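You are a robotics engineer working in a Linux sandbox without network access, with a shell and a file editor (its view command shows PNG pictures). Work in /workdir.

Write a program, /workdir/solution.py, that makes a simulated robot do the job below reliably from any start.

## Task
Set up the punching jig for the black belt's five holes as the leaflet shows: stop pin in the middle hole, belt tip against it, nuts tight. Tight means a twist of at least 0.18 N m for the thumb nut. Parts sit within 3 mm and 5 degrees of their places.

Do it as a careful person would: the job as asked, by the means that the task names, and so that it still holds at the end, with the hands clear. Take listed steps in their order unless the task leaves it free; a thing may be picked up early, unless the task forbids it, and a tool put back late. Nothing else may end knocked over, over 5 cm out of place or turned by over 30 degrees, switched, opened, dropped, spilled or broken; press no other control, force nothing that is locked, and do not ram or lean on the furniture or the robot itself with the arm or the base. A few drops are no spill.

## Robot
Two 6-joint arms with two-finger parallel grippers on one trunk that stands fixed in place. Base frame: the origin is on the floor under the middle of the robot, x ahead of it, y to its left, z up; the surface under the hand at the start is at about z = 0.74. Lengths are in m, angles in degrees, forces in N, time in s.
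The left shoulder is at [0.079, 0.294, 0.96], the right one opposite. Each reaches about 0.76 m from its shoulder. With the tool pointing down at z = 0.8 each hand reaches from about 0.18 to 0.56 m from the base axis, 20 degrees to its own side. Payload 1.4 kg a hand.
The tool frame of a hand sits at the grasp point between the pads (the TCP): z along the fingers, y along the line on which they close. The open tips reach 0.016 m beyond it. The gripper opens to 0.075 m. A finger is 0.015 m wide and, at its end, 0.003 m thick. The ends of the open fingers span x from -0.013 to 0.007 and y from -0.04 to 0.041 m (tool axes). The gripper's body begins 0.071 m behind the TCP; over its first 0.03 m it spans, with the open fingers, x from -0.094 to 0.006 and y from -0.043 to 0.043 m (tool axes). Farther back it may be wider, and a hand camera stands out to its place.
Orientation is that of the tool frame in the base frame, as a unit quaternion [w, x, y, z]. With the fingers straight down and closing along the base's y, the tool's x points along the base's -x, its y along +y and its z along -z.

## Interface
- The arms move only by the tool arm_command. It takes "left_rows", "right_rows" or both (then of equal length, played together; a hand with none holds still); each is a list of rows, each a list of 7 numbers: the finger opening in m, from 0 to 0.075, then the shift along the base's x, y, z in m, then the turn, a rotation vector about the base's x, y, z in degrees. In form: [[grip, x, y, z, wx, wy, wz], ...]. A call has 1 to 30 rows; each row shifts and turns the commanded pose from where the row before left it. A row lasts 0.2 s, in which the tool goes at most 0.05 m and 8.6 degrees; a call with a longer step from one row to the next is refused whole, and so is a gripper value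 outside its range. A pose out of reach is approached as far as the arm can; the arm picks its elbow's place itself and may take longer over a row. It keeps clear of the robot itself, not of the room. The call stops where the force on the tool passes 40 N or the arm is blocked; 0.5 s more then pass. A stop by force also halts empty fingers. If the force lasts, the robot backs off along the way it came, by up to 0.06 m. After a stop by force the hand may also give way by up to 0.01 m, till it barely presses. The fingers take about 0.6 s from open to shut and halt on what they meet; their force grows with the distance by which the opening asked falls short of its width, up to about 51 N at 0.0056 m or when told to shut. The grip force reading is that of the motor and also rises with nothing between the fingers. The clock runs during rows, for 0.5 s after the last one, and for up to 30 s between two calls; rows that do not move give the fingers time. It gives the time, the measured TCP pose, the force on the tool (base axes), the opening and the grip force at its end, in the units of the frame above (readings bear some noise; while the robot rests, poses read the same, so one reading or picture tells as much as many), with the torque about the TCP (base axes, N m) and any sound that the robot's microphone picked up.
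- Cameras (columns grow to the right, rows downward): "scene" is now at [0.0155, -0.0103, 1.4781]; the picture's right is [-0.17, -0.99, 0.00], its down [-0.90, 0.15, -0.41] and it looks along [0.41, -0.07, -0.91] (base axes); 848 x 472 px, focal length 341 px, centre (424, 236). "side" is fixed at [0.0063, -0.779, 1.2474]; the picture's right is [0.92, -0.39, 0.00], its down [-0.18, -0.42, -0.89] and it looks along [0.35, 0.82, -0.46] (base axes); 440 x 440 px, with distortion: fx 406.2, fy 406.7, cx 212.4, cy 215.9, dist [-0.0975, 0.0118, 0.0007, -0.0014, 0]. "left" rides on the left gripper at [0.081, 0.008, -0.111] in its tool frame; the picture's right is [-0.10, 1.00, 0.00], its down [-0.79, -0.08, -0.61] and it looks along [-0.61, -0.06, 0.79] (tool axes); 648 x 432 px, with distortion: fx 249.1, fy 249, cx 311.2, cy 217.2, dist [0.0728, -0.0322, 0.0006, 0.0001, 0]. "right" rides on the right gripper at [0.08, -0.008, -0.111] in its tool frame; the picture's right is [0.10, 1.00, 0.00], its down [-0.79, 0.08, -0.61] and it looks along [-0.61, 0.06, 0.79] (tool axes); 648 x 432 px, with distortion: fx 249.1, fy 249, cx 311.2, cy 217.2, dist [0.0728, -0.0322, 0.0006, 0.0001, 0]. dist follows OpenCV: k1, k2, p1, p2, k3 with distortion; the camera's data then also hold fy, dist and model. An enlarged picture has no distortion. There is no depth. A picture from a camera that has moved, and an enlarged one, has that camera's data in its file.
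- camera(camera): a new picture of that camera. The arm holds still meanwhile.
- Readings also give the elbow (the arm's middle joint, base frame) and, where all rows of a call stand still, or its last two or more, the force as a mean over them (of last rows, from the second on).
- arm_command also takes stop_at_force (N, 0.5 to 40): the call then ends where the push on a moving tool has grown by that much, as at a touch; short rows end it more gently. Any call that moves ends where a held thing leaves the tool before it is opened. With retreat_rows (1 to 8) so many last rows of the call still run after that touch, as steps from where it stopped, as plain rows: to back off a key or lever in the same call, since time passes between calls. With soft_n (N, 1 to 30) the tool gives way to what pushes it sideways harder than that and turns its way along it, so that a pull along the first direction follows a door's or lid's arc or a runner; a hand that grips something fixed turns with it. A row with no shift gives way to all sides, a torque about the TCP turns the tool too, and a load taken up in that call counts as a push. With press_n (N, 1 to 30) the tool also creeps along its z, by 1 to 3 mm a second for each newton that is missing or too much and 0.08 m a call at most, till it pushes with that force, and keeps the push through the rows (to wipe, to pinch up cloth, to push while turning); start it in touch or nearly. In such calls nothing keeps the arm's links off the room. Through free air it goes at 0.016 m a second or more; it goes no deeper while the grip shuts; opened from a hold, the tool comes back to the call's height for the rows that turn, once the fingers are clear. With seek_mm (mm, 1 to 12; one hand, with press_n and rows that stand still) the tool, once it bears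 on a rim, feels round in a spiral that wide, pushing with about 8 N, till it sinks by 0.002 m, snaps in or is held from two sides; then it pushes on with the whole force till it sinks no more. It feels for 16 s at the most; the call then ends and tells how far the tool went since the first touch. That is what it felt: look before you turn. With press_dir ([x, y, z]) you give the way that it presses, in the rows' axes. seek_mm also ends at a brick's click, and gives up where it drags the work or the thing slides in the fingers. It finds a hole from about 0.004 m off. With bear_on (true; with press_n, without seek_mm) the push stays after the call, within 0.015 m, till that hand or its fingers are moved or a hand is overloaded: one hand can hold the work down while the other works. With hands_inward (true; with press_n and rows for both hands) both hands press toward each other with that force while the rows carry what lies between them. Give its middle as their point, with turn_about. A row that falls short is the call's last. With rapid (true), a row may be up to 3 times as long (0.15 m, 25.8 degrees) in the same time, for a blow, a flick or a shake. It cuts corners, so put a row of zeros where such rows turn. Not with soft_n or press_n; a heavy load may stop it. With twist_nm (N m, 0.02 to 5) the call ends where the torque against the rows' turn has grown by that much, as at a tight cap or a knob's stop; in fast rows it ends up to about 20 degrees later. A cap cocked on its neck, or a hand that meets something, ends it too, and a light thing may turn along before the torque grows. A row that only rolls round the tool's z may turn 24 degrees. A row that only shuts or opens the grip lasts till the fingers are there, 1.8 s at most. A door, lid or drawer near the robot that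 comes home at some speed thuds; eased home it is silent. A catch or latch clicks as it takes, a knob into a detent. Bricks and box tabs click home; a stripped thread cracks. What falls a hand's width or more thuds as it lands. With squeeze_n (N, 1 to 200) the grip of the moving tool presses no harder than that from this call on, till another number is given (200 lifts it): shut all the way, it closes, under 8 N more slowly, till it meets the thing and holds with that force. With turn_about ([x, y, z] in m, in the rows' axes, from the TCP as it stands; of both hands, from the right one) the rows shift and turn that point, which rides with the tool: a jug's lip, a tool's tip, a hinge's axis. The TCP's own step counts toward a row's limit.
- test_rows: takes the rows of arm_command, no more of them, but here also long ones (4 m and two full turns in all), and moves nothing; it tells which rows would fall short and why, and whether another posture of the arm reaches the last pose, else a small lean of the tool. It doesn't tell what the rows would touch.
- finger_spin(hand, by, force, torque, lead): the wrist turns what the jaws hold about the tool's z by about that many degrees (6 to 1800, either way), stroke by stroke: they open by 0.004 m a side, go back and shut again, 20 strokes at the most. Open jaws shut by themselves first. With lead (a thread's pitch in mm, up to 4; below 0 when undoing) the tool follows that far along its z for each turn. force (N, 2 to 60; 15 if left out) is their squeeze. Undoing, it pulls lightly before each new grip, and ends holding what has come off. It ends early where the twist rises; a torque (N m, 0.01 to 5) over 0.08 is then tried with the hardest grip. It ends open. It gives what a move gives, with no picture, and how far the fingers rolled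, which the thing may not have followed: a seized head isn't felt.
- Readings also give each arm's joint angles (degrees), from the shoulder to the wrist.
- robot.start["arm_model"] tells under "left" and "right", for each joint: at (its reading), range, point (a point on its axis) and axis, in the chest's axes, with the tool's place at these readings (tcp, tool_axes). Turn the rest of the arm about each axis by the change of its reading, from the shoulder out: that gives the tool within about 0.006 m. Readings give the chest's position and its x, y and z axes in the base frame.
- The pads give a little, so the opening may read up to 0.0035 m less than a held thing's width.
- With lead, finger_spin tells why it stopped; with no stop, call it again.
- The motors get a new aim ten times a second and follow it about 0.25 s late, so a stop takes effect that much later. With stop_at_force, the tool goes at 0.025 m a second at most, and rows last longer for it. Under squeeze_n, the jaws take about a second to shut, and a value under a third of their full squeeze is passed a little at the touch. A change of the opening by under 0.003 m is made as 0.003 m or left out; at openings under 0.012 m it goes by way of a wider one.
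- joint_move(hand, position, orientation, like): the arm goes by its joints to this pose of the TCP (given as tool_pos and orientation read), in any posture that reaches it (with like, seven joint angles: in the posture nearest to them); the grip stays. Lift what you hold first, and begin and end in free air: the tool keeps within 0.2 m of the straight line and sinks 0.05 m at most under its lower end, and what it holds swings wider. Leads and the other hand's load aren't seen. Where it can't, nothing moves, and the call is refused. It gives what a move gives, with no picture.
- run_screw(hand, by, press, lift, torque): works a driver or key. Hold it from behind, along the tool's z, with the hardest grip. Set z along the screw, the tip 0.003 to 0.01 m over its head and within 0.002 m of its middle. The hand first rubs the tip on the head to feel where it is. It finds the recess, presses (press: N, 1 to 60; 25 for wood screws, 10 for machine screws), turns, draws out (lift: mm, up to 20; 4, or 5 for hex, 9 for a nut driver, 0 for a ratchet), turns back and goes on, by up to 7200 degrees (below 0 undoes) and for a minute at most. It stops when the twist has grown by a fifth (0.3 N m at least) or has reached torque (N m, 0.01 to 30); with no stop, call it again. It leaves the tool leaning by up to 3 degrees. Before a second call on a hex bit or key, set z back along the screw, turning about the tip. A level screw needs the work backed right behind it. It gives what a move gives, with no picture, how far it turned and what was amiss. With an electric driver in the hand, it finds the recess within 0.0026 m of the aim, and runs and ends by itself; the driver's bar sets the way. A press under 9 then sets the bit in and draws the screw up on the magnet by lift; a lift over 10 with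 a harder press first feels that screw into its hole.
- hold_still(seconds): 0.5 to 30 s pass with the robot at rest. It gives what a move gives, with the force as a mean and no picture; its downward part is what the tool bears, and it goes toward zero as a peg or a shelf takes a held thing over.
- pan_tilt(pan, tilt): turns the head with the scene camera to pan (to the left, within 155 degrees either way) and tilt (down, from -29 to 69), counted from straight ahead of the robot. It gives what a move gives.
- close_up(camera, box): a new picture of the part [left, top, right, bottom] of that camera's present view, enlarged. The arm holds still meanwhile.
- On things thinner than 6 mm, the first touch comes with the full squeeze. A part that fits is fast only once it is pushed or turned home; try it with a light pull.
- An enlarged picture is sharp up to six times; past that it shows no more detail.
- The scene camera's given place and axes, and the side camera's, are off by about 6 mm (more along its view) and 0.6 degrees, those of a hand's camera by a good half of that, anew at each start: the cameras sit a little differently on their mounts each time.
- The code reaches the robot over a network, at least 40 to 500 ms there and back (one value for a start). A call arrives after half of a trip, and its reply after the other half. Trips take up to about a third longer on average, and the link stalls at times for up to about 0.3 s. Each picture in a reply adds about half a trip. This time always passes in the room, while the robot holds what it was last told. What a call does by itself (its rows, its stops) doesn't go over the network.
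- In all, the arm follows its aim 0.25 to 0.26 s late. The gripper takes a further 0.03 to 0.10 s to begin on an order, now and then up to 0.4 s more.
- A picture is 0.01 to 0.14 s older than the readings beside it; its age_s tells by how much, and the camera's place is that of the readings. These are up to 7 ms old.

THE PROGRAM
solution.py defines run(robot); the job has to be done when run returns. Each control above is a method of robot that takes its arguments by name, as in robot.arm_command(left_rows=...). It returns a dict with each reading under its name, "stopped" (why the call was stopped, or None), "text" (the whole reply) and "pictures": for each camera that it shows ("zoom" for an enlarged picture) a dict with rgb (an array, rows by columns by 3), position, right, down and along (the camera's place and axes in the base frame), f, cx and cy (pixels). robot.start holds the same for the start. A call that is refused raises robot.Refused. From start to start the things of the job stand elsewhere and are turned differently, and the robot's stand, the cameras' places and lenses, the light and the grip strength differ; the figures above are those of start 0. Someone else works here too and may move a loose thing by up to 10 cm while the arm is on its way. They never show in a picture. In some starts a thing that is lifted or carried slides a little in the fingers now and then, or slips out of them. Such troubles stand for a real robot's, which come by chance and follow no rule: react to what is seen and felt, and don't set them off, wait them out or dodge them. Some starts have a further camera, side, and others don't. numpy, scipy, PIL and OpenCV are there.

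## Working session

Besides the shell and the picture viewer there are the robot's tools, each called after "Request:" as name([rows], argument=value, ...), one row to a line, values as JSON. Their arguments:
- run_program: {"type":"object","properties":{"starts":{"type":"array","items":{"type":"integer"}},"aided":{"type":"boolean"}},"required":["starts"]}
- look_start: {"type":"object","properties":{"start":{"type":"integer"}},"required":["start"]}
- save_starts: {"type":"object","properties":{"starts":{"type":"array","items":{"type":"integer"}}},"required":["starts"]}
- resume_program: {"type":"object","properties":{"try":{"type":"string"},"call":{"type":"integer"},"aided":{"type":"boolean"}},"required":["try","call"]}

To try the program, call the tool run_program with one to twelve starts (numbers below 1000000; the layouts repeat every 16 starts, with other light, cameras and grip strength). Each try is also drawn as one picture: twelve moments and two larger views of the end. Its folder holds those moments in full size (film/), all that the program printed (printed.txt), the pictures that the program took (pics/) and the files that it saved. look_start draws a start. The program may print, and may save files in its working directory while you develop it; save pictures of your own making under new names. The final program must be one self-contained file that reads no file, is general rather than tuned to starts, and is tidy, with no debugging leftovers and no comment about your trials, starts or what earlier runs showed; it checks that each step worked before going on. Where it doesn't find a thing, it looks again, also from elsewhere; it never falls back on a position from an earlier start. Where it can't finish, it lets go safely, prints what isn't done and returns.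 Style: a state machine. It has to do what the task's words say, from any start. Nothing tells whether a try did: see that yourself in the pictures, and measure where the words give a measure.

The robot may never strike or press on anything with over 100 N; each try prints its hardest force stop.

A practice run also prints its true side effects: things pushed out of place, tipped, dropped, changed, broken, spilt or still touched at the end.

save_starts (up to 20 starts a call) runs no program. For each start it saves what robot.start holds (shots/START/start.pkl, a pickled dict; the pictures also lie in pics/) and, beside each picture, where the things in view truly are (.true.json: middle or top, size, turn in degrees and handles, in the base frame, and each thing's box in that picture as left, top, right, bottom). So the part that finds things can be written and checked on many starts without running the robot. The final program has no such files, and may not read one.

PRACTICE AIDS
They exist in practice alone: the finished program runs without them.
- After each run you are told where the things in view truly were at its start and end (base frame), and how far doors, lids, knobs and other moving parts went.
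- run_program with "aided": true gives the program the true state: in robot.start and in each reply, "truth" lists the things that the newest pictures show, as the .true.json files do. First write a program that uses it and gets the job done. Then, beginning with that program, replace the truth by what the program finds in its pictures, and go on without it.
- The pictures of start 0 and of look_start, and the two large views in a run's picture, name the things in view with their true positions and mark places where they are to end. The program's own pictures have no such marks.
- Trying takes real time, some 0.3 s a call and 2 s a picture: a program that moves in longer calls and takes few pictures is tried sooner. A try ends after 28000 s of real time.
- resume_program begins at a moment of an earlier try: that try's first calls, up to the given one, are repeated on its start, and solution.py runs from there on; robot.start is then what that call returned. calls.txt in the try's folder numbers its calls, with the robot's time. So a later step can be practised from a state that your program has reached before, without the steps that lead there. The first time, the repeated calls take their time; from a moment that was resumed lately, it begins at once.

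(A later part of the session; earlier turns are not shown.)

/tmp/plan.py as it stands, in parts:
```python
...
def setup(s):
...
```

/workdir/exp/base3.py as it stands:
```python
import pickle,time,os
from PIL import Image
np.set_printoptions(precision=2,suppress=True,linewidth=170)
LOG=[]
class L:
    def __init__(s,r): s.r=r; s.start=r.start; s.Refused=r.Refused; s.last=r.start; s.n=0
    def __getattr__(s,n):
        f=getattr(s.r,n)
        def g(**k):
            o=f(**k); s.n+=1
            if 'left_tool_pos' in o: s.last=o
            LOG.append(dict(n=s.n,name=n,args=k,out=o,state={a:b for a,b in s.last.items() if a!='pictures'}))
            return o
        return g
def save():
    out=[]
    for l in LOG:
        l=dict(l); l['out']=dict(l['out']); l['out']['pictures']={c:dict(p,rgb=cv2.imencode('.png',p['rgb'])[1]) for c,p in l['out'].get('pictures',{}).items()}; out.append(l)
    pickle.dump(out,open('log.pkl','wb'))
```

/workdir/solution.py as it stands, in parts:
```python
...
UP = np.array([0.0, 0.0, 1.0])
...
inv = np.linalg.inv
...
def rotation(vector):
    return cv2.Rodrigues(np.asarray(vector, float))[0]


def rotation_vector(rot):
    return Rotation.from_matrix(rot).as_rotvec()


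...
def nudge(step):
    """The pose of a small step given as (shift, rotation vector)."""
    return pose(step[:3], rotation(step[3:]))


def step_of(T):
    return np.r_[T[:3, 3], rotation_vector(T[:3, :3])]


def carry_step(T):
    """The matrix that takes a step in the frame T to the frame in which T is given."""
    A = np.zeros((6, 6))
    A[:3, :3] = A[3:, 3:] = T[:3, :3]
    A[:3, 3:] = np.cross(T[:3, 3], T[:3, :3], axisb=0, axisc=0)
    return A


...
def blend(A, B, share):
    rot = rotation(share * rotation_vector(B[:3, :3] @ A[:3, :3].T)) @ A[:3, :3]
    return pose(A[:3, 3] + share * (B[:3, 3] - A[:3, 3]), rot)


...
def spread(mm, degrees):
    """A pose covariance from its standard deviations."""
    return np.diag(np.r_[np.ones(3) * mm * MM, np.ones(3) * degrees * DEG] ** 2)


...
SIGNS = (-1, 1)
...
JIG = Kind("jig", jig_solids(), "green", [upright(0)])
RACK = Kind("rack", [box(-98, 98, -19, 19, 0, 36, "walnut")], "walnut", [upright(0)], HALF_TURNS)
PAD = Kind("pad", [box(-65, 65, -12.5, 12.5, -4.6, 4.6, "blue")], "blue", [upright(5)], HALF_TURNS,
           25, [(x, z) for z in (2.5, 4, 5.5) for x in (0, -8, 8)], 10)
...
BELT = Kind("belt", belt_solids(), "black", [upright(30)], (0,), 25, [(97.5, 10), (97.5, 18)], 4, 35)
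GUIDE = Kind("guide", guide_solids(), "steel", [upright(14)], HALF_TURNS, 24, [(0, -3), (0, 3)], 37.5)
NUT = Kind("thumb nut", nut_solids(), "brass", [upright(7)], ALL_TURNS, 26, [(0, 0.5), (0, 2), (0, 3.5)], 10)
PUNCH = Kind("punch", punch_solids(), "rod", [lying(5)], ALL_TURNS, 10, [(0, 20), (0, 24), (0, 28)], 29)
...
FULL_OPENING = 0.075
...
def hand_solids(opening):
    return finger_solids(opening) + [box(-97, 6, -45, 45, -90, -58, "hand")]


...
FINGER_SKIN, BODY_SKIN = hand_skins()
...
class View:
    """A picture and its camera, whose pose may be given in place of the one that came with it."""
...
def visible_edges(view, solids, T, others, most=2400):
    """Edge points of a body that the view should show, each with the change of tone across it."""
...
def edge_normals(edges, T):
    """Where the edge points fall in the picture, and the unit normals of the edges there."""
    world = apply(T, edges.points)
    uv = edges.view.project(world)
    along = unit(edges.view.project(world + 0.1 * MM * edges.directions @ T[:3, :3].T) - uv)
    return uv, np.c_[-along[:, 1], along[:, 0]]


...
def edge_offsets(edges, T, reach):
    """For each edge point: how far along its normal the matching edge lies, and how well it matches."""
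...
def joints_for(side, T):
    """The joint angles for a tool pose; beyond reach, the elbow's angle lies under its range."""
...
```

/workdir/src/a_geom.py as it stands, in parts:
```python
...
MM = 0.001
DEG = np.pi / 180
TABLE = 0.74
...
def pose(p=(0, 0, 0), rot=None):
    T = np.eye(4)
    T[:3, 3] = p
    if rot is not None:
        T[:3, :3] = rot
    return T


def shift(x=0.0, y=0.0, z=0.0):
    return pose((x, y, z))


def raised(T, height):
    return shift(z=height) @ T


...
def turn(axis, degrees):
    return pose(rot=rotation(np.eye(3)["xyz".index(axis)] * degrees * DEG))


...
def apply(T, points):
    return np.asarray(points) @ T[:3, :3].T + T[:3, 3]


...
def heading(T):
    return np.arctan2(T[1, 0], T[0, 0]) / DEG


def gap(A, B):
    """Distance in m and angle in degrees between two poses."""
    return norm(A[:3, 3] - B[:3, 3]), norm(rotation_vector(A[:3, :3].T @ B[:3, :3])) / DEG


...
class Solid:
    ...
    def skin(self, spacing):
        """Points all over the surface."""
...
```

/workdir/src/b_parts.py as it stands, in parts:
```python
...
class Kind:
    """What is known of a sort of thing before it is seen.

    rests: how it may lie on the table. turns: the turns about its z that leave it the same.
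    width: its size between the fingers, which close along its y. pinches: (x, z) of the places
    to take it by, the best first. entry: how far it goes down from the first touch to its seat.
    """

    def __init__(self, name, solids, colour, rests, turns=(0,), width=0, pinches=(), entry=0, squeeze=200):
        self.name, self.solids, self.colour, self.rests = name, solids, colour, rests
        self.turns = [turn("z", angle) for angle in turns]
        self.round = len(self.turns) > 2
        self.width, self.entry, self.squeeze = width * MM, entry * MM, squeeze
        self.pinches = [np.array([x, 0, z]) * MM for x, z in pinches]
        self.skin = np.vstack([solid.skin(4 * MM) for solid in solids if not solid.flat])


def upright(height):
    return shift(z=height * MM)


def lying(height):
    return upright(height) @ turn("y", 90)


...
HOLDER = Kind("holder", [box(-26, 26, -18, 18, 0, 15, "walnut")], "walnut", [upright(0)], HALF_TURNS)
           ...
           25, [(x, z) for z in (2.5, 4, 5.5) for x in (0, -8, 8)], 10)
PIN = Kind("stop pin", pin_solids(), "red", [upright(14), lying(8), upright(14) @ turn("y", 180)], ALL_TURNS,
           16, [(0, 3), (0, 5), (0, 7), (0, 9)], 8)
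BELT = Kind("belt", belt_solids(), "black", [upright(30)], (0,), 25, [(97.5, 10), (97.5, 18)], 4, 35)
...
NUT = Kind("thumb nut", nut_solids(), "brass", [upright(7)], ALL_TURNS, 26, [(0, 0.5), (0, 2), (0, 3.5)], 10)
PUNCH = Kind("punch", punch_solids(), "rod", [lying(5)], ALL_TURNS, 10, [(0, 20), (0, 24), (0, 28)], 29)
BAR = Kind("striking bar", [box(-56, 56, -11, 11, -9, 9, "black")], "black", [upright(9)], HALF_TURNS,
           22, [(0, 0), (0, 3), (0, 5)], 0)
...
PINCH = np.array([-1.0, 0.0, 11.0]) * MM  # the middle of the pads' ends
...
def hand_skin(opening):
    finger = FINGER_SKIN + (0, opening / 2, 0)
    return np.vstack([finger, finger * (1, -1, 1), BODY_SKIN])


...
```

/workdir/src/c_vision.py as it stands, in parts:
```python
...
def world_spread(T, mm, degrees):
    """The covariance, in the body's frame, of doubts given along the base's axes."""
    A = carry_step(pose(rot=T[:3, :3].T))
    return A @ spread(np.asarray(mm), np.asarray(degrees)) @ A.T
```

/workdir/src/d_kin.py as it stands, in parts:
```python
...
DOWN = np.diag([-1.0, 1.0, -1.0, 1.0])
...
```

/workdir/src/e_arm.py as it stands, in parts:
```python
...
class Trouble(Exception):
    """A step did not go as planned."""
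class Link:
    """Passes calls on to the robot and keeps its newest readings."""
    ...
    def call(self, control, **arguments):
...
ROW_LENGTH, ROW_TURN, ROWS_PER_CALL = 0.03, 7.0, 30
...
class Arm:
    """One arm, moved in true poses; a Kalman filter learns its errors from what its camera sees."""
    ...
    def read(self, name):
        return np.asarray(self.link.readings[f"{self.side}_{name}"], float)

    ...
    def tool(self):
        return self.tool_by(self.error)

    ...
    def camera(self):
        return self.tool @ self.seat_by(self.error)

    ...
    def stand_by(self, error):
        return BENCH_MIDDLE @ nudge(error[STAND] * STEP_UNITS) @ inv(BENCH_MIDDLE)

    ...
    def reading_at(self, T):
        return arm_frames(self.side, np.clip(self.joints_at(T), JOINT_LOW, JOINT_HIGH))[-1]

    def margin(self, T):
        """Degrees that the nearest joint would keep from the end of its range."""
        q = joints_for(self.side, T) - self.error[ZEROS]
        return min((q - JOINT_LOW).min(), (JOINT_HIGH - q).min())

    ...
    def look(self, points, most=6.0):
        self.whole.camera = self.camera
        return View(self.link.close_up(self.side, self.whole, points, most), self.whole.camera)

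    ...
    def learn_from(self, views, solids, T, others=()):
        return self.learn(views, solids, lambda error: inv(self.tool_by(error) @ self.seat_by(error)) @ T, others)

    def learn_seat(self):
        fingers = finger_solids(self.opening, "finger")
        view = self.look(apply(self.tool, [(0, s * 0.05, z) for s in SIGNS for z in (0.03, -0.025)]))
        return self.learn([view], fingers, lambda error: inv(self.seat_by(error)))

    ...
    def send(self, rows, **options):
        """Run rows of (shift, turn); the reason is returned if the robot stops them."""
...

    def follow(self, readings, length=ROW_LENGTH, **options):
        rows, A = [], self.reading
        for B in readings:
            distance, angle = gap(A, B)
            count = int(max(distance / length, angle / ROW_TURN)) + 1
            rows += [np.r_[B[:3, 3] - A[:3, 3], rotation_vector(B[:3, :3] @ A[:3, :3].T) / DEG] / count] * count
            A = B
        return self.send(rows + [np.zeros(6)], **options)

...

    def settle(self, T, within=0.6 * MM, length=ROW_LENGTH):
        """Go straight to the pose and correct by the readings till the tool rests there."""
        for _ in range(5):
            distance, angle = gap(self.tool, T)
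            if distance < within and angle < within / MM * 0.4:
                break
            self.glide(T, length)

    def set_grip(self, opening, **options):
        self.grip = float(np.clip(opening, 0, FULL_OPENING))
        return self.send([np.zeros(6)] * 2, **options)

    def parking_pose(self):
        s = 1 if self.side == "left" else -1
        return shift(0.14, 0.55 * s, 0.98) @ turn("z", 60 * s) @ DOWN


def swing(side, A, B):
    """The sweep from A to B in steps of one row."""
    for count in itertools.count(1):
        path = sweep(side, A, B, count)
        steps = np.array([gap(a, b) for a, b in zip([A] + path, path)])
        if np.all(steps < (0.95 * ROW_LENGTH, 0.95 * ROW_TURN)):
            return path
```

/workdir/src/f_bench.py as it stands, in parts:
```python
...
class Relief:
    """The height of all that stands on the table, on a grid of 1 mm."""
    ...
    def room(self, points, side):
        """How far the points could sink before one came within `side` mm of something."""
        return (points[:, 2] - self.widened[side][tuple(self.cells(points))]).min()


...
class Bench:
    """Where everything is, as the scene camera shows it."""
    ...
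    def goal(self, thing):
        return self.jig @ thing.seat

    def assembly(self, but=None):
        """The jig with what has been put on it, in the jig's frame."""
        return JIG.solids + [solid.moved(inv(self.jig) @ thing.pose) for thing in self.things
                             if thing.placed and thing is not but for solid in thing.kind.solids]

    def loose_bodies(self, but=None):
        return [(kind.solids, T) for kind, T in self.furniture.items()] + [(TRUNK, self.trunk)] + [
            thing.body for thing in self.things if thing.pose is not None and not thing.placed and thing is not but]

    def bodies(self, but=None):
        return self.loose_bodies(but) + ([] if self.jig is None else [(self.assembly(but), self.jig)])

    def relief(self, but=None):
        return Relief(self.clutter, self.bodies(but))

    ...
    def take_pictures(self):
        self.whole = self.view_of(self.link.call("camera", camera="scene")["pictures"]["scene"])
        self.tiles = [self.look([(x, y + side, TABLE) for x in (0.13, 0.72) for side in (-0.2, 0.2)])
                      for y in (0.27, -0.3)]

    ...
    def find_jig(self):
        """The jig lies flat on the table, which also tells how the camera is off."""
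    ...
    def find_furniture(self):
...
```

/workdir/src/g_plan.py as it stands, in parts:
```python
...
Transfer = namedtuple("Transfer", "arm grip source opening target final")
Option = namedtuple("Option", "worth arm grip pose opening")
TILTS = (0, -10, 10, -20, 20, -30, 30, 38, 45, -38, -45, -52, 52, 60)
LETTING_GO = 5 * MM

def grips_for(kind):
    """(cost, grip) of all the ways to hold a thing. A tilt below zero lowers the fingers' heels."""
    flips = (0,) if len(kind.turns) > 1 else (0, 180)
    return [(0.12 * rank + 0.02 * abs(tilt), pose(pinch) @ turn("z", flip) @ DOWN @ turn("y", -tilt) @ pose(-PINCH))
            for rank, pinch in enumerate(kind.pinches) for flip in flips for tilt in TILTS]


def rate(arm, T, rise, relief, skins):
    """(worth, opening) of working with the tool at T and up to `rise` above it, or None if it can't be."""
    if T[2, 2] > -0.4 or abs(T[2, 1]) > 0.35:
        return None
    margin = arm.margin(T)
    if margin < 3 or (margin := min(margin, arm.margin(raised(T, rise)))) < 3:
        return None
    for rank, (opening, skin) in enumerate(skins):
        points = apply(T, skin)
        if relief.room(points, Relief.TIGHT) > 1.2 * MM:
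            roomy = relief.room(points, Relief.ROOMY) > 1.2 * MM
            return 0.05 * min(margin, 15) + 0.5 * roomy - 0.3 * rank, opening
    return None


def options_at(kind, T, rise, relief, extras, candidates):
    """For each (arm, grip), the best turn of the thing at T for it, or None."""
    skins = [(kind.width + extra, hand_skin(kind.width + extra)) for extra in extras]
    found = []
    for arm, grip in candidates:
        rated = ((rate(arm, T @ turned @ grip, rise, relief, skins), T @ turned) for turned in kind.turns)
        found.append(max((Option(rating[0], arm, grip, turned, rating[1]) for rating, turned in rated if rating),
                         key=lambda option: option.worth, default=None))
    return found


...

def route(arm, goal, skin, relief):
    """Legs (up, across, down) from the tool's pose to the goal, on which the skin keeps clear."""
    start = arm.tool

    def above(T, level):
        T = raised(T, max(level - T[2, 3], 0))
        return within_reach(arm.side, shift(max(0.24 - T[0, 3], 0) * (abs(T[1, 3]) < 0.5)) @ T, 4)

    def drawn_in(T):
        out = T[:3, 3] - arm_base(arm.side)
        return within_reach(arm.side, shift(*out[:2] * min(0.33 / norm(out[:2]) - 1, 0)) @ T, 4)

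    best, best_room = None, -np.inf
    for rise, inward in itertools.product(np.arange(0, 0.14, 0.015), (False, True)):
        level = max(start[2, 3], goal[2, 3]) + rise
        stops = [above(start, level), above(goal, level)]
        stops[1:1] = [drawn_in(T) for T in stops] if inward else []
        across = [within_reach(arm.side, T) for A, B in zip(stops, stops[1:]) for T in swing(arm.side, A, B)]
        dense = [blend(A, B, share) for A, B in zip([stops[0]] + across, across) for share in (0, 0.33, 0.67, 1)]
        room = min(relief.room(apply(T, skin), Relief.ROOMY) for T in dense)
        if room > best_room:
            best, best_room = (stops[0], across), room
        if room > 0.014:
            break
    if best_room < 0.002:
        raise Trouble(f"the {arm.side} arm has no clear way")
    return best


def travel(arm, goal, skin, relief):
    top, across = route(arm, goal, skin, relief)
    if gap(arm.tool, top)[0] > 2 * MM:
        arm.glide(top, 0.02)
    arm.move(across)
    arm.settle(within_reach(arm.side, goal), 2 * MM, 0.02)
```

```bash
cd /workdir && python3 - <<'E'
s=open('src/b_parts.py').read()
s=s.replace("16, [(0, 3), (0, 5), (0, 7), (0, 9)], 8)","16, [(0, 3), (0, 6), (-2.5, 4), (2.5, 4), (-2.5, 8), (2.5, 8)], 8)")
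s=s.replace("10, [(0, 20), (0, 24), (0, 28)], 29)","10,\n             [(0, 20), (0, 24), (0, 28), (-5, 24), (5, 24)], 29)")
open('src/b_parts.py','w').write(s)
E
python3 /tmp/plan.py 1 7 11; python3 - <<'E'
exec(open('/tmp/plan.py').read().split("if __name__")[0])
arms,b=setup(3); t=b.things[-1]; print(t.pose[:3,3],heading(t.pose),b.jig[:3,3])
for x in b.things[:-1]: x.pose=b.goal(x); x.placed=True
r=b.relief(t)
for a in arms:
  for c,G in grips_for(BAR)[:14]:
    print(a.side,round(c,2),[(round(a.margin(P@S@G)),round(r.room(apply(P@S@G,hand_skin(.03)),1)*1000)) for P in (t.pose,b.goal(t)) for S in BAR.turns])
E
```

```text
1 13s pad:l+10/m22,34 FAIL stop pin belt:r-0/m44,34 guide:l+10/m20,30 b nut:r-10/m16,14 b nut:r-0/m31,16 punch:r-10/m28,15 punch:r-0/m28,21 punch:r-0/m28,23 punch:r-0/m27,26 punch:r-0/m26,16 g bar:l+10/m49,16
7 14s pad:l+10/m56,49 FAIL stop pin belt:r-0/m38,36 guide:l-0/m12,34 b nut:l-0/m12,32 b nut:r-0/m28,22 punch:r-10/m21,17 punch:r-0/m22,16 punch:r-0/m27,18 punch:r-0/m32,20 punch:r-0/m37,22 g bar:l-0/m26,22
11 14s pad:l-0/m18,16 FAIL stop pin belt:r-0/m45,34 guide:l+10/m20,30 b nut:r-10/m18,14 b nut:r-0/m40,16 punch:r-10/m28,15 punch:r-0/m28,21 punch:r-0/m28,23 punch:r-0/m27,26 punch:r-0/m26,16 g bar:l+10/m54,16
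[0.56  0.059 0.749] 60.99999999999999 [ 0.445 -0.121  0.74 ]
left 0.0 [(-28, 4), (-24, 4), (-85, 78), (-25, 78)]
left 0.2 [(-35, 3), (-26, 3), (-119, 68), (-16, 68)]
left 0.2 [(-25, 3), (-25, 3), (-53, 75), (-59, 75)]
left 0.4 [(-43, 2), (-30, 2), (-158, 55), (-14, 56)]
left 0.4 [(-24, 2), (-29, 2), (-23, 73), (-99, 73)]
left 0.6 [(-54, 2), (-37, -25), (-196, 35), (-15, 48)]
left 0.6 [(-25, -15), (-35, 1), (20, 64), (-139, 64)]
left 0.76 [(-29, -36), (-43, 1), (39, 62), (-172, 62)]
left 0.9 [(-34, -55), (-51, 0), (50, 61), (-201, 49)]
left 0.76 [(-65, -3), (-44, -44), (-226, 18), (-15, 41)]
left 0.9 [(-76, -17), (-52, -60), (-250, 3), (-17, 32)]
left 1.04 [(-88, -31), (-62, -77), (-274, -11), (-20, 24)]
left 1.04 [(-41, -74), (-63, -10), (48, 61), (-229, 33)]
left 1.2 [(-52, -95), (-84, -31), (42, 49), (-260, 9)]
right 0.0 [(-125, 4), (-45, 4), (8, 78), (24, 78)]
right 0.2 [(-169, 3), (-35, 3), (11, 68), (16, 68)]
right 0.2 [(-83, 3), (-85, 3), (3, 75), (31, 75)]
right 0.4 [(-216, 2), (-34, 2), (15, 55), (7, 56)]
right 0.4 [(-43, 2), (-133, 2), (-2, 73), (38, 73)]
right 0.6 [(-267, 2), (-35, -25), (18, 35), (-5, 48)]
right 0.6 [(-7, -15), (-185, 1), (-8, 64), (43, 64)]
right 0.76 [(33, -36), (-228, 1), (-13, 62), (46, 62)]
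right 0.9 [(46, -55), (-265, 0), (-18, 61), (42, 49)]
right 0.76 [(-306, -3), (-36, -44), (20, 18), (-25, 41)]
right 0.9 [(-339, -17), (-38, -60), (22, 3), (-41, 32)]
right 1.04 [(-370, -31), (-40, -77), (24, -11), (-58, 24)]
right 1.04 [(54, -74), (-301, -10), (-33, 61), (35, 33)]
right 1.2 [(55, -95), (-340, -31), (-58, 49), (27, 9)]
```

```bash
cd /workdir && python3 - <<'E'
exec(open('/tmp/plan.py').read().split("if __name__")[0])
arms,b=setup(1); t=b.things[1]; print(t.pose[:3],b.jig[:3,3])
r=b.relief(t); a=arms[1]
for (c,G),(p,tl) in zip(grips_for(PIN),itertools.product(PIN.pinches,TILTS)):
  if abs(tl)>=38:
    f=lambda P:[(round(a.margin(P@S@G)),round(r.room(apply(P@S@G,hand_skin(.023)),1)*1000,1)) for S in PIN.turns if (P@S@G)[2,2]<-0.4 and abs((P@S@G)[2,1])<0.1]
    print(p*1000,tl,f(t.pose),max([x for x in f(b.goal(t)) if x[0]>3],key=lambda x:x[1],default=None))
E
```

```text
[[-0.     0.174 -0.985  0.381]
 [-0.    -0.985 -0.174 -0.285]
 [-1.     0.     0.     0.748]] [ 0.445 -0.021  0.74 ]
[0. 0. 3.] 38 [(-53, np.float64(-78.4))] (9, np.float64(0.7))
[0. 0. 3.] 45 [(-53, np.float64(-35.7))] (12, np.float64(0.4))
[0. 0. 3.] -38 [(-5, np.float64(-10.8))] (12, np.float64(1.4))
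[0. 0. 3.] -45 [(1, np.float64(-0.6))] (8, np.float64(1.0))
[0. 0. 3.] -52 [(7, np.float64(-0.3))] (8, np.float64(-12.5))
[0. 0. 3.] 52 [(-52, np.float64(-4.3))] (46, np.float64(0.3))
[0. 0. 3.] 60 [(-52, np.float64(0.7))] (39, np.float64(-12.7))
[0. 0. 6.] 38 [(-53, np.float64(-78.4))] (8, np.float64(3.7))
[0. 0. 6.] 45 [(-53, np.float64(-42.9))] (11, np.float64(3.4))
[0. 0. 6.] -38 [(-5, np.float64(-10.8))] (12, np.float64(4.4))
[0. 0. 6.] -45 [(0, np.float64(-0.6))] (8, np.float64(4.0))
[0. 0. 6.] -52 [(6, np.float64(-0.3))] (8, np.float64(-9.5))
[0. 0. 6.] 52 [(-52, np.float64(-4.3))] (46, np.float64(3.3))
[0. 0. 6.] 60 [(-52, np.float64(0.7))] (39, np.float64(-9.7))
[-2.5  0.   4. ] 38 [(-53, np.float64(-75.9))] (8, np.float64(1.7))
[-2.5  0.   4. ] 45 [(-53, np.float64(-33.2))] (11, np.float64(1.4))
[-2.5  0.   4. ] -38 [(-5, np.float64(-13.3))] (13, np.float64(2.4))
[-2.5  0.   4. ] -45 [(0, np.float64(-3.1))] (8, np.float64(2.0))
[-2.5  0.   4. ] -52 [(7, np.float64(-2.8))] (7, np.float64(-11.5))
[-2.5  0.   4. ] 52 [(-52, np.float64(-1.8))] (45, np.float64(1.3))
[-2.5  0.   4. ] 60 [(-52, np.float64(3.2))] (39, np.float64(-11.7))
[2.5 0.  4. ] 38 [(-53, np.float64(-80.9))] (8, np.float64(1.7))
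[2.5 0.  4. ] 45 [(-53, np.float64(-38.2))] (12, np.float64(1.4))
[2.5 0.  4. ] -38 [(-5, np.float64(-8.3))] (12, np.float64(2.4))
[2.5 0.  4. ] -45 [(0, np.float64(1.9))] (9, np.float64(2.0))
[2.5 0.  4. ] -52 [(7, np.float64(2.2))] (8, np.float64(-11.5))
[2.5 0.  4. ] 52 [(-52, np.float64(-6.8))] (46, np.float64(1.3))
[2.5 0.  4. ] 60 [(-52, np.float64(-1.8))] (39, np.float64(-11.7))
[-2.5  0.   8. ] 38 [(-53, np.float64(-75.9))] (8, np.float64(5.7))
[-2.5  0.   8. ] 45 [(-52, np.float64(-40.4))] (11, np.float64(5.4))
[-2.5  0.   8. ] -38 [(-6, np.float64(-13.3))] (13, np.float64(6.4))
[-2.5  0.   8. ] -45 [(-1, np.float64(-3.1))] (8, np.float64(6.0))
[-2.5  0.   8. ] -52 [(6, np.float64(-2.8))] (7, np.float64(-7.5))
[-2.5  0.   8. ] 52 [(-52, np.float64(-1.8))] (45, np.float64(5.3))
[-2.5  0.   8. ] 60 [(-52, np.float64(3.2))] (39, np.float64(-7.7))
[2.5 0.  8. ] 38 [(-53, np.float64(-80.9))] (8, np.float64(5.7))
[2.5 0.  8. ] 45 [(-52, np.float64(-45.4))] (11, np.float64(5.4))
[2.5 0.  8. ] -38 [(-6, np.float64(-8.3))] (12, np.float64(6.4))
[2.5 0.  8. ] -45 [(-1, np.float64(1.9))] (9, np.float64(6.0))
[2.5 0.  8. ] -52 [(6, np.float64(2.2))] (8, np.float64(-7.5))
[2.5 0.  8. ] 52 [(-52, np.float64(-6.8))] (46, np.float64(5.3))
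[2.5 0.  8. ] 60 [(-52, np.float64(-1.8))] (39, np.float64(-7.7))
```

```bash
cd /workdir && python3 - <<'E'
s=open('src/b_parts.py').read()
s=s.replace('[upright(14), lying(8), upright(14) @ turn("y", 180)]','[lying(8), upright(14), upright(14) @ turn("y", 180)]')
s=s.replace("rests: how it may lie on the table.","rests: how it may lie on the table, the steadiest first.")
open('src/b_parts.py','w').write(s)
s=open('src/g_plan.py').read()
i=s.index('def grips_for'); j=s.index('def rate')
s=s[:i]+'''def grips_for(kind, rough=False):
    """(cost, grip) of the ways to hold a thing. A tilt below zero lowers the fingers' heels.

    Rough grips only serve to shift a thing on the table: they may lean, or take a round thing end over.
    """
    flips = (0,) if len(kind.turns) > 1 else (0, 180)
    tilts, leans = TILTS, (0,)
    if rough:
        tilts, leans = (TILTS + (90, -90, 135, -135), leans) if kind.round else (tilts, (0, -7, 7, -13, 13))
    grips = []
    for (rank, pinch), flip, tilt, lean in itertools.product(enumerate(kind.pinches), flips, tilts, leans):
        if not lean or pinch[2] + kind.width / 2 * np.tan(abs(lean) * DEG) < kind.skin[:, 2].max() + MM:
            grip = pose(pinch) @ turn("z", flip) @ turn("x", lean) @ DOWN @ turn("y", -tilt) @ pose(-PINCH)
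            grips.append((0.12 * rank + 0.02 * min(abs(tilt), abs(abs(tilt) - 90)) + 0.08 * abs(lean), grip))
    return grips


def from_above(T):
    return T[2, 2] < -0.4 and abs(T[2, 1]) < 0.25


'''+s[j:]
s=s.replace("if T[2, 2] > -0.4 or abs(T[2, 1]) > 0.35:","if not from_above(T):")
i=s.index('def options_at'); j=s.index('def route')
s=s[:i]+'''def options_at(kind, T, rise, relief, extras, holds):
    """For each hold, the best turn of the thing at T for it, or None."""
    skins = [(kind.width + extra, hand_skin(kind.width + extra)) for extra in extras]
    found = []
    for hold in holds:
        rated = ((rate(hold.arm, T @ turned @ hold.grip, rise, relief, skins), T @ turned) for turned in kind.turns)
        found.append(max((Option(rating[0], hold, turned, rating[1]) for rating, turned in rated if rating),
                         key=lambda option: option.worth, default=None))
    return found


def best_pair(picks, places, final):
    """(worth, transfer) of the best hold that serves at both ends, or None."""
    pairs = [(a.worth + b.worth - a.hold.cost, Transfer(a.hold.arm, a.hold.grip, a.pose, a.opening, b.pose, final))
             for a, b in zip(picks, places) if a and b]
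    return max(pairs, key=lambda pair: pair[0], default=None)


def free_spots(kind, relief):
    """Poses in which the thing can be laid down between the arms."""
    rest = kind.rests[0]
    for x, y, yaw in itertools.product(np.arange(0.26, 0.52, 0.05), np.arange(-0.3, 0.31, 0.05),
                                       range(0, 360 if abs(rest[2, 2]) < 0.5 else 360 // len(kind.turns), 30)):
        T = shift(x, y, TABLE) @ turn("z", yaw) @ rest
        points = apply(T, kind.skin[::3])
        if all(relief.room(points + (a, b, 0), Relief.ROOMY) > -MM for a in (-0.01, 0.01) for b in (-0.01, 0.01)):
            yield T


def plan_transfer(arms, thing, goal, relief):
    """The best way to take the thing to its goal, or else to a spot from which it can be taken there."""
    kind = thing.kind

    def holds(rough):
        return [Hold(arm, grip, cost) for arm in arms for cost, grip in grips_for(kind, rough)]

    def picks(T, among):
        return options_at(kind, T, 0.04, relief, (14 * MM, 7 * MM), among)

    def places(T, among, entry=0.0):
        return options_at(kind, T, entry + 0.015, relief, (LETTING_GO,), among)

    def works_at_rest(option):
        tools = (kind.rests[0] @ turned @ option.hold.grip for turned in kind.turns)
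        return any(from_above(T) and apply(T, hand_skin(kind.width))[:, 2].min() > 1.2 * MM for T in tools)

    def shortlist(options):
        ranked = sorted((option for option in options if option), key=lambda option: option.hold.cost - option.worth)
        kept = list(itertools.islice(filter(works_at_rest, ranked), 6))
        return kept, [option.hold for option in kept]

    ends = places(goal, holds(False), kind.entry)
    direct = best_pair(picks(thing.pose, holds(False)), ends, True)
    if direct:
        return direct[1]

    (starts, first), (ends, second) = shortlist(picks(thing.pose, holds(True))), shortlist(ends)
    best, best_worth = None, -np.inf
    for spot in free_spots(kind, relief) if starts and ends else ():
        down = best_pair(starts, places(spot, first), False)
        up = down and best_pair(picks(spot, second), ends, True)
        if up and (worth := down[0] + up[0] - gap(spot, thing.pose)[0]) > best_worth:
            best, best_worth = down[1], worth
    if best is None:
        raise Trouble(f"no way was found to take the {kind.name} to its place")
    return best


'''+s[j:]
s=s.replace('''Option = namedtuple("Option", "worth arm grip pose opening")''','''Hold = namedtuple("Hold", "arm grip cost")
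Option = namedtuple("Option", "worth hold pose opening")''')
open('src/g_plan.py','w').write(s)
E
python3 /tmp/plan.py 1 7 > /tmp/o1 & python3 /tmp/plan.py 11 3; wait; cat /tmp/o1
```

```text
11 17s pad:l-0/m18,16 p pin:r+135/m24,59*RELAY p pin:l-45/m30,38 belt:r-0/m45,34 guide:l+10/m20,30 b nut:r-10/m18,14 b nut:r-0/m40,16 punch:r-10/m28,15 punch:r-0/m28,21 punch:r-0/m28,23 punch:r-0/m27,26 punch:r-0/m26,16 g bar:l+10/m54,16
3 20s pad:l+30/m46,32 p pin:r-0/m29,25 belt:r-0/m20,24 guide:r+10/m40,44 b nut:r-0/m39,17 b nut:r-0/m26,30 punch:r-0/m28,17 punch:r-0/m26,20 punch:r-0/m24,23 punch:r-0/m24,26 punch:r-0/m22,29 g bar:l-0/m18,36*RELAY g bar:r-0/m27,24
1 16s pad:l+10/m22,34 p pin:r-90/m50,38*RELAY p pin:l-45/m23,38 belt:r-0/m44,34 guide:l+10/m20,30 b nut:r-10/m16,14 b nut:r-0/m31,16 punch:r-10/m28,15 punch:r-0/m28,21 punch:r-0/m28,23 punch:r-0/m27,26 punch:r-0/m26,16 g bar:l+10/m49,16
7 12s pad:l+10/m56,49 p pin:r-90/m50,20*RELAY p pin:l-45/m49,25 belt:r-0/m38,36 guide:l-0/m12,34 b nut:l-0/m12,32 b nut:r-0/m28,22 punch:r-10/m21,17 punch:r-0/m22,16 punch:r-0/m27,18 punch:r-0/m32,20 punch:r-0/m37,22 g bar:l-0/m26,22
```

```bash
cd /workdir && python3 - <<'E'
s=open('src/e_arm.py').read()
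i=s.index('    def follow(self'); j=s.index('    def settle(self')
s=s[:i]+'''    def drive(self, path, length=ROW_LENGTH, **options):
        """Shift the arm's aim as from the path's first pose through the others."""
        rows, readings = [], [self.reading_at(T) for T in path]
        for A, B in zip(readings, readings[1:]):
            distance, angle = gap(A, B)
            count = int(max(distance / length, angle / ROW_TURN)) + 1
            rows += [np.r_[B[:3, 3] - A[:3, 3], rotation_vector(B[:3, :3] @ A[:3, :3].T) / DEG] / count] * count
        return self.send(rows + [np.zeros(6)], **options)

    def move(self, path, length=ROW_LENGTH):
        """Go through free air along the poses."""
        stopped = self.drive([self.tool] + path, length)
        if stopped:
            raise Trouble(f"the {self.side} arm was stopped: {stopped}")

    def glide(self, T, length=ROW_LENGTH):
        A = self.tool
        distance, angle = gap(A, T)
        count = int(max(distance / length, angle / ROW_TURN) * 1.05) + 1
        self.move([blend(A, T, (k + 1) / count) for k in range(count)], length)

'''+s[j:]
open('src/e_arm.py','w').write(s)
E
cat > src/h_job.py <<'E'


# ---------------------------------------------------------------- the job

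def vantage(arm, point, relief, unlike=(), distance=0.12):
    """A pose from which the hand's camera sees the point, turned away from the poses in `unlike`."""
    skin, options = hand_skin(FULL_OPENING), []
    for yaw, tilt, lean in itertools.product(range(0, 360, 20), (-30, -15, 0, 15, 30), (-25, 0, 25)):
        T = pose(point) @ turn("z", yaw) @ DOWN @ turn("y", tilt) @ turn("x", lean) @ shift(-0.02, 0, -distance)
        if arm.margin(T) > 10 and arm.margin(raised(T, 0.03)) > 3 and relief.room(apply(T, skin), Relief.ROOMY) > 0.03:
            novelty = min([gap(T, other)[1] for other in unlike] + [85])
            effort = np.abs(joints_for(arm.side, T) - joints_for(arm.side, arm.tool)).max()
            options.append((novelty - 0.3 * (abs(tilt) + abs(lean)) - 0.05 * effort, T))
    if not options:
        raise Trouble(f"the {arm.side} arm can't look there")
    return max(options, key=lambda option: option[0])[1]


class Job:
    """The state machine: each state does its step and returns the next state."""

    def __init__(self, robot):
        self.link = Link(robot)
        self.arms = [Arm(self.link, side) for side in ("left", "right")]
        self.bench = Bench(self.link)
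        self.thing = self.transfer = self.relief = None
        self.held = None  # the carried thing's pose in the tool's frame

    @property
    def arm(self):
        return self.transfer.arm

    def run(self, state=None):
        state = state or self.prepare
        while state:
            state = state()

    # -- getting to know the bench and the arms

    def prepare(self):
        for arm in self.arms:
            arm.move(swing(arm.side, arm.tool, arm.parking_pose()))
        self.link.call("pan_tilt", pan=0, tilt=57)
        self.bench.take_pictures()
        self.bench.find_jig()
        self.bench.find_furniture()
        self.bench.survey()
        return self.calibrate

    def calibrate(self):
        relief = self.bench.relief()
        for arm in self.arms:
            used = []
            for _ in range(4):
                used.append(vantage(arm, self.bench.jig[:3, 3], relief, used))
                travel(arm, used[-1], hand_skin(FULL_OPENING), relief)
                arm.learn_seat()
                self.sight_jig(arm, [arm.look(apply(self.bench.jig, JIG.skin))])
            self.park(arm, relief)
        self.bench.trunk = blend(*(arm.stand_by(arm.error) for arm in self.arms), 0.5)
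        return self.survey

    def park(self, arm, relief):
        if gap(arm.tool, arm.parking_pose())[0] > 0.03:
            arm.grip = FULL_OPENING
            travel(arm, arm.parking_pose(), hand_skin(FULL_OPENING), relief)

    def sight_jig(self, arm, views, but=None):
        others = self.bench.loose_bodies(self.thing) + [(hand_solids(arm.opening), arm.tool)]
        if self.held is not None:
            others.append((self.thing.kind.solids, arm.tool @ self.held))
        return arm.learn_from(views, self.bench.assembly(but), self.bench.jig, others)

    def survey(self):
        relief = self.bench.relief()
        for arm in self.arms:
            self.park(arm, relief)
        self.bench.take_pictures()
        self.bench.survey()
        return self.plan

    # -- fetching a thing

    def plan(self):
        self.thing = next((thing for thing in self.bench.things if not thing.placed), None)
        if self.thing is None:
            return None
        self.relief = self.bench.relief(self.thing)
        self.transfer = plan_transfer(self.arms, self.thing, self.bench.goal(self.thing), self.relief)
        for arm in self.arms:
            if arm is not self.arm:
                self.park(arm, self.bench.relief())
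        return self.approach

    def sight_thing(self, T, mm, degrees):
        """Fit the thing, lying near T, in a picture of the hand's camera."""
        arm, kind = self.arm, self.thing.kind
        points = apply(T, kind.skin)
        view = arm.look(np.vstack([points + 2.5 * mm[0] * MM, points - 2.5 * mm[0] * MM]))
        others = self.bench.bodies(self.thing) + [(hand_solids(arm.opening), arm.tool)]
        return fit([view], kind.solids, T, world_spread(T, mm, degrees), others)

    def approach(self):
        arm, thing, transfer = self.arm, self.thing, self.transfer
        source = transfer.source
        top = apply(source, thing.kind.skin)[:, 2].max()
        low = top + 6 * MM - apply(source @ transfer.grip, hand_skin(FULL_OPENING)[:len(FINGER_SKIN)])[:, 2].min()
        arm.grip = FULL_OPENING
        travel(arm, raised(source @ transfer.grip, low + 0.035), hand_skin(FULL_OPENING), self.bench.relief())
        for mm, degrees in (((6, 6, 1.5), (0.6, 0.6, 5)), ((1.5, 1.5, 1), (0.5, 0.5, 1.5))):
            found = self.sight_thing(source, mm, degrees)
            if found.quality < 0.45:
                raise Trouble(f"the {thing.kind.name} is not where it was")
            source = level_like(found.pose, transfer.source, thing.kind)
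            arm.grip = transfer.opening
            arm.settle(raised(source @ transfer.grip, low))
        thing.pose = source
        return self.grasp

    def grasp(self):
        arm, thing, kind = self.arm, self.thing, self.thing.kind
        T = thing.pose @ self.transfer.grip
        arm.settle(T, length=0.008)
        arm.set_grip(0, squeeze_n=kind.squeeze)
        if not -4.5 * MM < arm.opening - kind.width < 2.5 * MM:
            raise Trouble(f"the {kind.name} is not between the fingers")
        self.held = between_pads(inv(arm.tool) @ thing.pose, self.transfer.grip)
        arm.glide(raised(arm.tool, 0.04), 0.012)
        self.sight_held([arm.look(apply(arm.tool @ self.held, kind.skin))], 1.5, 1.5)
        return self.carry

    def sight_held(self, views, mm, degrees):
        arm, kind = self.arm, self.thing.kind
        others = self.bench.bodies(self.thing) + [(hand_solids(arm.opening), arm.tool)]
        A = carry_step(inv(self.held) @ pose(PINCH))
        doubt = A @ spread(np.array([mm, 0.3, mm]), np.array([0.3, degrees, 0.3])) @ A.T
        found = fit(views, kind.solids, arm.tool @ self.held, doubt, others)
        if found.quality > 0.45:
            self.held = inv(arm.tool) @ found.pose
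        return found.quality > 0.45

    # -- putting it in place

    def tool_for(self, height):
        """The tool's pose that holds the thing that high over its target."""
        return raised(self.transfer.target, height) @ inv(self.held)

    def carry(self):
        arm, kind = self.arm, self.thing.kind
        skin = np.vstack([hand_skin(kind.width), apply(self.held, kind.skin)])
        travel(arm, self.tool_for(kind.entry * self.transfer.final + 0.015), skin, self.relief)
        return self.align if self.transfer.final else self.insert

    def align(self):
        arm, kind = self.arm, self.thing.kind
        for k in range(5):
            near = apply(self.transfer.target, [(a * 0.07, b * 0.05, 0) for a in SIGNS for b in SIGNS])
            views = [arm.look(near), arm.look(apply(arm.tool @ self.held, kind.skin) - (0, 0, 0.004), 4)]
            self.sight_jig(arm, views)
            self.sight_held(views, 0.7, 0.7)
            hover = self.tool_for(kind.entry + 3 * MM)
            if gap(arm.tool, hover)[0] < 0.6 * MM:
                break
            arm.settle(hover, 0.3 * MM, 0.008)
        return self.insert


def level_like(T, like, kind):
    """The seen pose T, but tilted as `like` is and, for a round thing, turned about its axis as that is."""
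    if kind.round and abs(like[2, 2]) > 0.9:
        return pose(T[:3, 3], like[:3, :3])
    axis = 2 if kind.round else 0
    yaw = np.arctan2(T[1, axis], T[0, axis]) - np.arctan2(like[1, axis], like[0, axis])
    return pose(T[:3, 3], rotation(UP * yaw) @ like[:3, :3])


def between_pads(held, grip):
    """The thing's pose in the tool's frame once the pads have centred and squared it."""
    planned = inv(grip)
    step = step_of(inv(pose(PINCH)) @ held @ grip @ pose(PINCH)) * (1, 0, 1, 0, 1, 0)
    return pose(PINCH) @ nudge(step) @ pose(-PINCH) @ planned
E
cat > exp/debug.py <<'E'
DBG=open('debug.txt','w',buffering=1)
def dbg(*a): print(len(LOG),*a,file=DBG)
U6=np.r_[[MM]*3,[DEG]*3]
_fit=fit; NF=[0]; os.makedirs('fits',exist_ok=True)
def _name(solids):
    for k in (JIG,RACK,HOLDER,PAD,PIN,BELT,GUIDE,NUT,PUNCH,BAR):
        if solids[0] is k.solids[0]: return k.name.split()[-1]
    return solids[0].material
def fit(views,solids,T0,cov,others=()):
    f=_fit(views,solids,T0,cov,others); NF[0]+=1; n=_name(solids)
    d=np.r_[f.pose[:3,3]-T0[:3,3],rotation_vector(f.pose[:3,:3]@T0[:3,:3].T)]/U6
    scene=views[0].size[0]>700
    if not scene or f.quality<0.7 or len(views)>1 or views[0].f[0]>1000: dbg('  fit',NF[0],'S' if scene else 'H',n,'q%.2f'%f.quality,f.count,d)
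    if not scene or views[0].f[0]>1000:
        ims=[]
        for v in views:
            im=v.rgb.copy(); e=visible_edges(v,solids,f.pose,others)
            if len(e.points):
                uv,nn=edge_normals(e,f.pose); off,m=edge_offsets(e,f.pose,3)
                for p,o,k in zip(uv,off,m):
                    q=(p+0.5).astype(int); im[max(q[1]-1,0):q[1]+1,max(q[0]-1,0):q[0]+1]=(0,255,0) if k>0.2 and abs(o)<1.5 else (255,255,0) if k>0.2 else (255,0,0)
            ims.append(im)
        Image.fromarray(np.hstack(ims)).save('fits/%03d_%s.jpg'%(NF[0],n),quality=88)
        FITS.append(dict(n=NF[0],call=len(LOG),name=n,cams=[(v.call,v.camera.copy()) for v in views],T0=T0,cov=cov,fit=tuple(f),others=[(_name(s),len(s),T) for s,T in others]))
    return f
FITS=[]
_vi=View.__init__
def _init(self,*a,**k): _vi(self,*a,**k); self.call=len(LOG)
View.__init__=_init
def _wrap(name):
    f=getattr(Job,name)
    def g(self,*a,**k):
        dbg('==',name,self.thing and self.thing.kind.name,'t=%.0f'%self.link.readings['clock'])
        try: r=f(self,*a,**k)
        except Trouble as e: dbg('   TROUBLE',e); raise
        if name=='plan' and self.transfer and self.thing:
            p=self.transfer; dbg('   plan',p.arm.side,'tilt %.0f'%np.degrees(np.arctan2(-p.grip[2,0],-p.grip[2,2])),'pinch',apply(p.grip,PINCH)*1000,'open',p.opening,'final',p.final,joints_for(p.arm.side,p.source@p.grip).round(),joints_for(p.arm.side,p.target@p.grip).round())
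        if name=='calibrate':
            for a in self.arms: dbg('   cal',a.side,a.error)
        return r
    g.__name__=name; setattr(Job,name,g)
for _n in 'prepare calibrate survey plan approach grasp carry align insert release check screw slide recover finish seek_hidden tighten regrip'.split():
    if hasattr(Job,_n): _wrap(_n)
_settle=Arm.settle
def settle(self,T,*a,**k):
    n=len(LOG); _settle(self,T,*a,**k); dbg('  settle',len(LOG)-n,'calls, left',np.r_[T[:3,3]-self.tool[:3,3],rotation_vector(T[:3,:3]@self.tool[:3,:3].T)]/U6)
Arm.settle=settle
def finish_debug():
    save(); pickle.dump(FITS,open('fits.pkl','wb'))
E
cat > exp/t1.py <<'E'
def insert(self):
    arm=self.arm; T=self.tool_for(0); aim=arm.tool; z0=aim[2,3]
    dbg('opening',arm.opening,'force',arm.read('gripper_force'))
    while aim[2,3]>T[2,3]-0.006:
        d=0.0015 if aim[2,3]<T[2,3]+0.005 or aim[2,3]>z0-0.008 else 0.004
        s=arm.drive([aim,raised(aim,-d)]); aim=raised(aim,-d)
        dbg('   down aim %.1f is'%((aim[2,3]-T[2,3])*1e3),(arm.tool[:3,3]-T[:3,3])*1e3,arm.read('ft_force'),s)
        if arm.tool[2,3]-aim[2,3]>0.006: break
    for k in range(3):
        d=-0.0015;s=arm.drive([aim,raised(aim,-d)]); aim=raised(aim,-d)
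        dbg('   up aim %.1f is'%((aim[2,3]-T[2,3])*1e3),(arm.tool[:3,3]-T[:3,3])*1e3,arm.read('ft_force'),s)
    arm.set_grip(self.thing.kind.width+LETTING_GO); dbg('   open',(arm.tool[:3,3]-T[:3,3])*1e3,arm.read('ft_force'),arm.opening)
    self.thing.pose=arm.tool@self.held; self.held=None
    arm.glide(raised(arm.tool,0.04),0.012); arm.set_grip(FULL_OPENING)
    self.sight_jig(arm,[arm.look(apply(self.bench.jig,JIG.skin))])
    f=self.sight_thing(self.transfer.target,(2,2,1.5),(1,1,1)); self.thing.pose=self.transfer.target; self.thing.placed=True
    return self.survey if self.thing.kind is not GUIDE else None
Job.insert=insert
def run(robot):
    try: Job(L(robot)).run()
    finally: finish_debug()
E
cat src/*.py exp/base3.py exp/debug.py exp/t1.py > solution.py && python3 -c "exec(open('solution.py').read())"
```

```text
(no output)
```

Request:
run_program(starts=[0])

```text
start 0: the program ran to its end; ended at 467 s after 398 calls; force stops 0; side effects: none; picture: runs/010_start0/film.png
truly, at the start (base frame, m): punching pad middle [0.464, 0.278, 0.745], turned 129.0 degrees; stop pin middle [0.425, -0.262, 0.754], turned 14.0 degrees; pointed belt blank middle [0.243, -0.081, 0.77], turned -108.0 degrees; punch guide middle [0.267, 0.252, 0.754], turned -64.0 degrees; drive punch middle [0.47, -0.233, 0.782], turned -90.0 degrees; drive punch middle [0.47, -0.269, 0.782], turned -90.0 degrees; drive punch middle [0.47, -0.305, 0.782], turned -90.0 degrees; drive punch middle [0.47, -0.341, 0.782], turned -90.0 degrees; drive punch middle [0.47, -0.377, 0.782], turned -90.0 degrees; striking bar middle [0.493, 0.168, 0.749], turned 179.0 degrees; thumb nut middle [0.329, -0.185, 0.747], turned -115.0 degrees; thumb nut middle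 [0.264, -0.359, 0.747], turned -118.0 degrees; leather washer middle [0.36, 0.433, 0.745], turned -90.0 degrees; leather washer middle [0.285, 0.433, 0.745], turned -90.0 degrees; brass pommel middle [0.435, 0.433, 0.749], turned -90.0 degrees; leather washer middle [0.36, 0.497, 0.745], turned -90.0 degrees
truly, at the end (base frame, m): punching pad middle [0.394, -0.019, 0.755], turned 90.0 degrees; stop pin middle [0.395, 0.094, 0.765], turned -151.0 degrees; pointed belt blank middle [0.395, -0.042, 0.79], turned -90.0 degrees; punch guide middle [0.395, -0.02, 0.778], turned -90.0 degrees; drive punch middle [0.47, -0.233, 0.782], turned -90.0 degrees; drive punch middle [0.47, -0.269, 0.782], turned -90.0 degrees; drive punch middle [0.47, -0.305, 0.782], turned -90.0 degrees; drive punch middle [0.47, -0.341, 0.782], turned -90.0 degrees; drive punch middle [0.47, -0.377, 0.782], turned -90.0 degrees; striking bar middle [0.493, 0.168, 0.749], turned 179.0 degrees; thumb nut middle [0.329, -0.185, 0.747], turned -115.0 degrees; thumb nut middle [0.264, -0.359, 0.747], turned -118.0 degrees; punching leaflet middle [0.635, -0.105, 0.873], turned -98.0 degrees; brass buckle prong middle [0.282, -0.554, 0.751], turned to -0.0 degrees (shut 0.0, open 75.0); brass buckle middle [0.287, -0.598, 0.744], turned -84.0 degrees; belt keeper middle [0.405, -0.57, 0.747], turned -75.0 degrees
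truly, parts that move: brass buckle prong turns from 0 (shut) to 75 (open) degrees: -0 at the start, -0 to -0 on the way, -0 at the end
```

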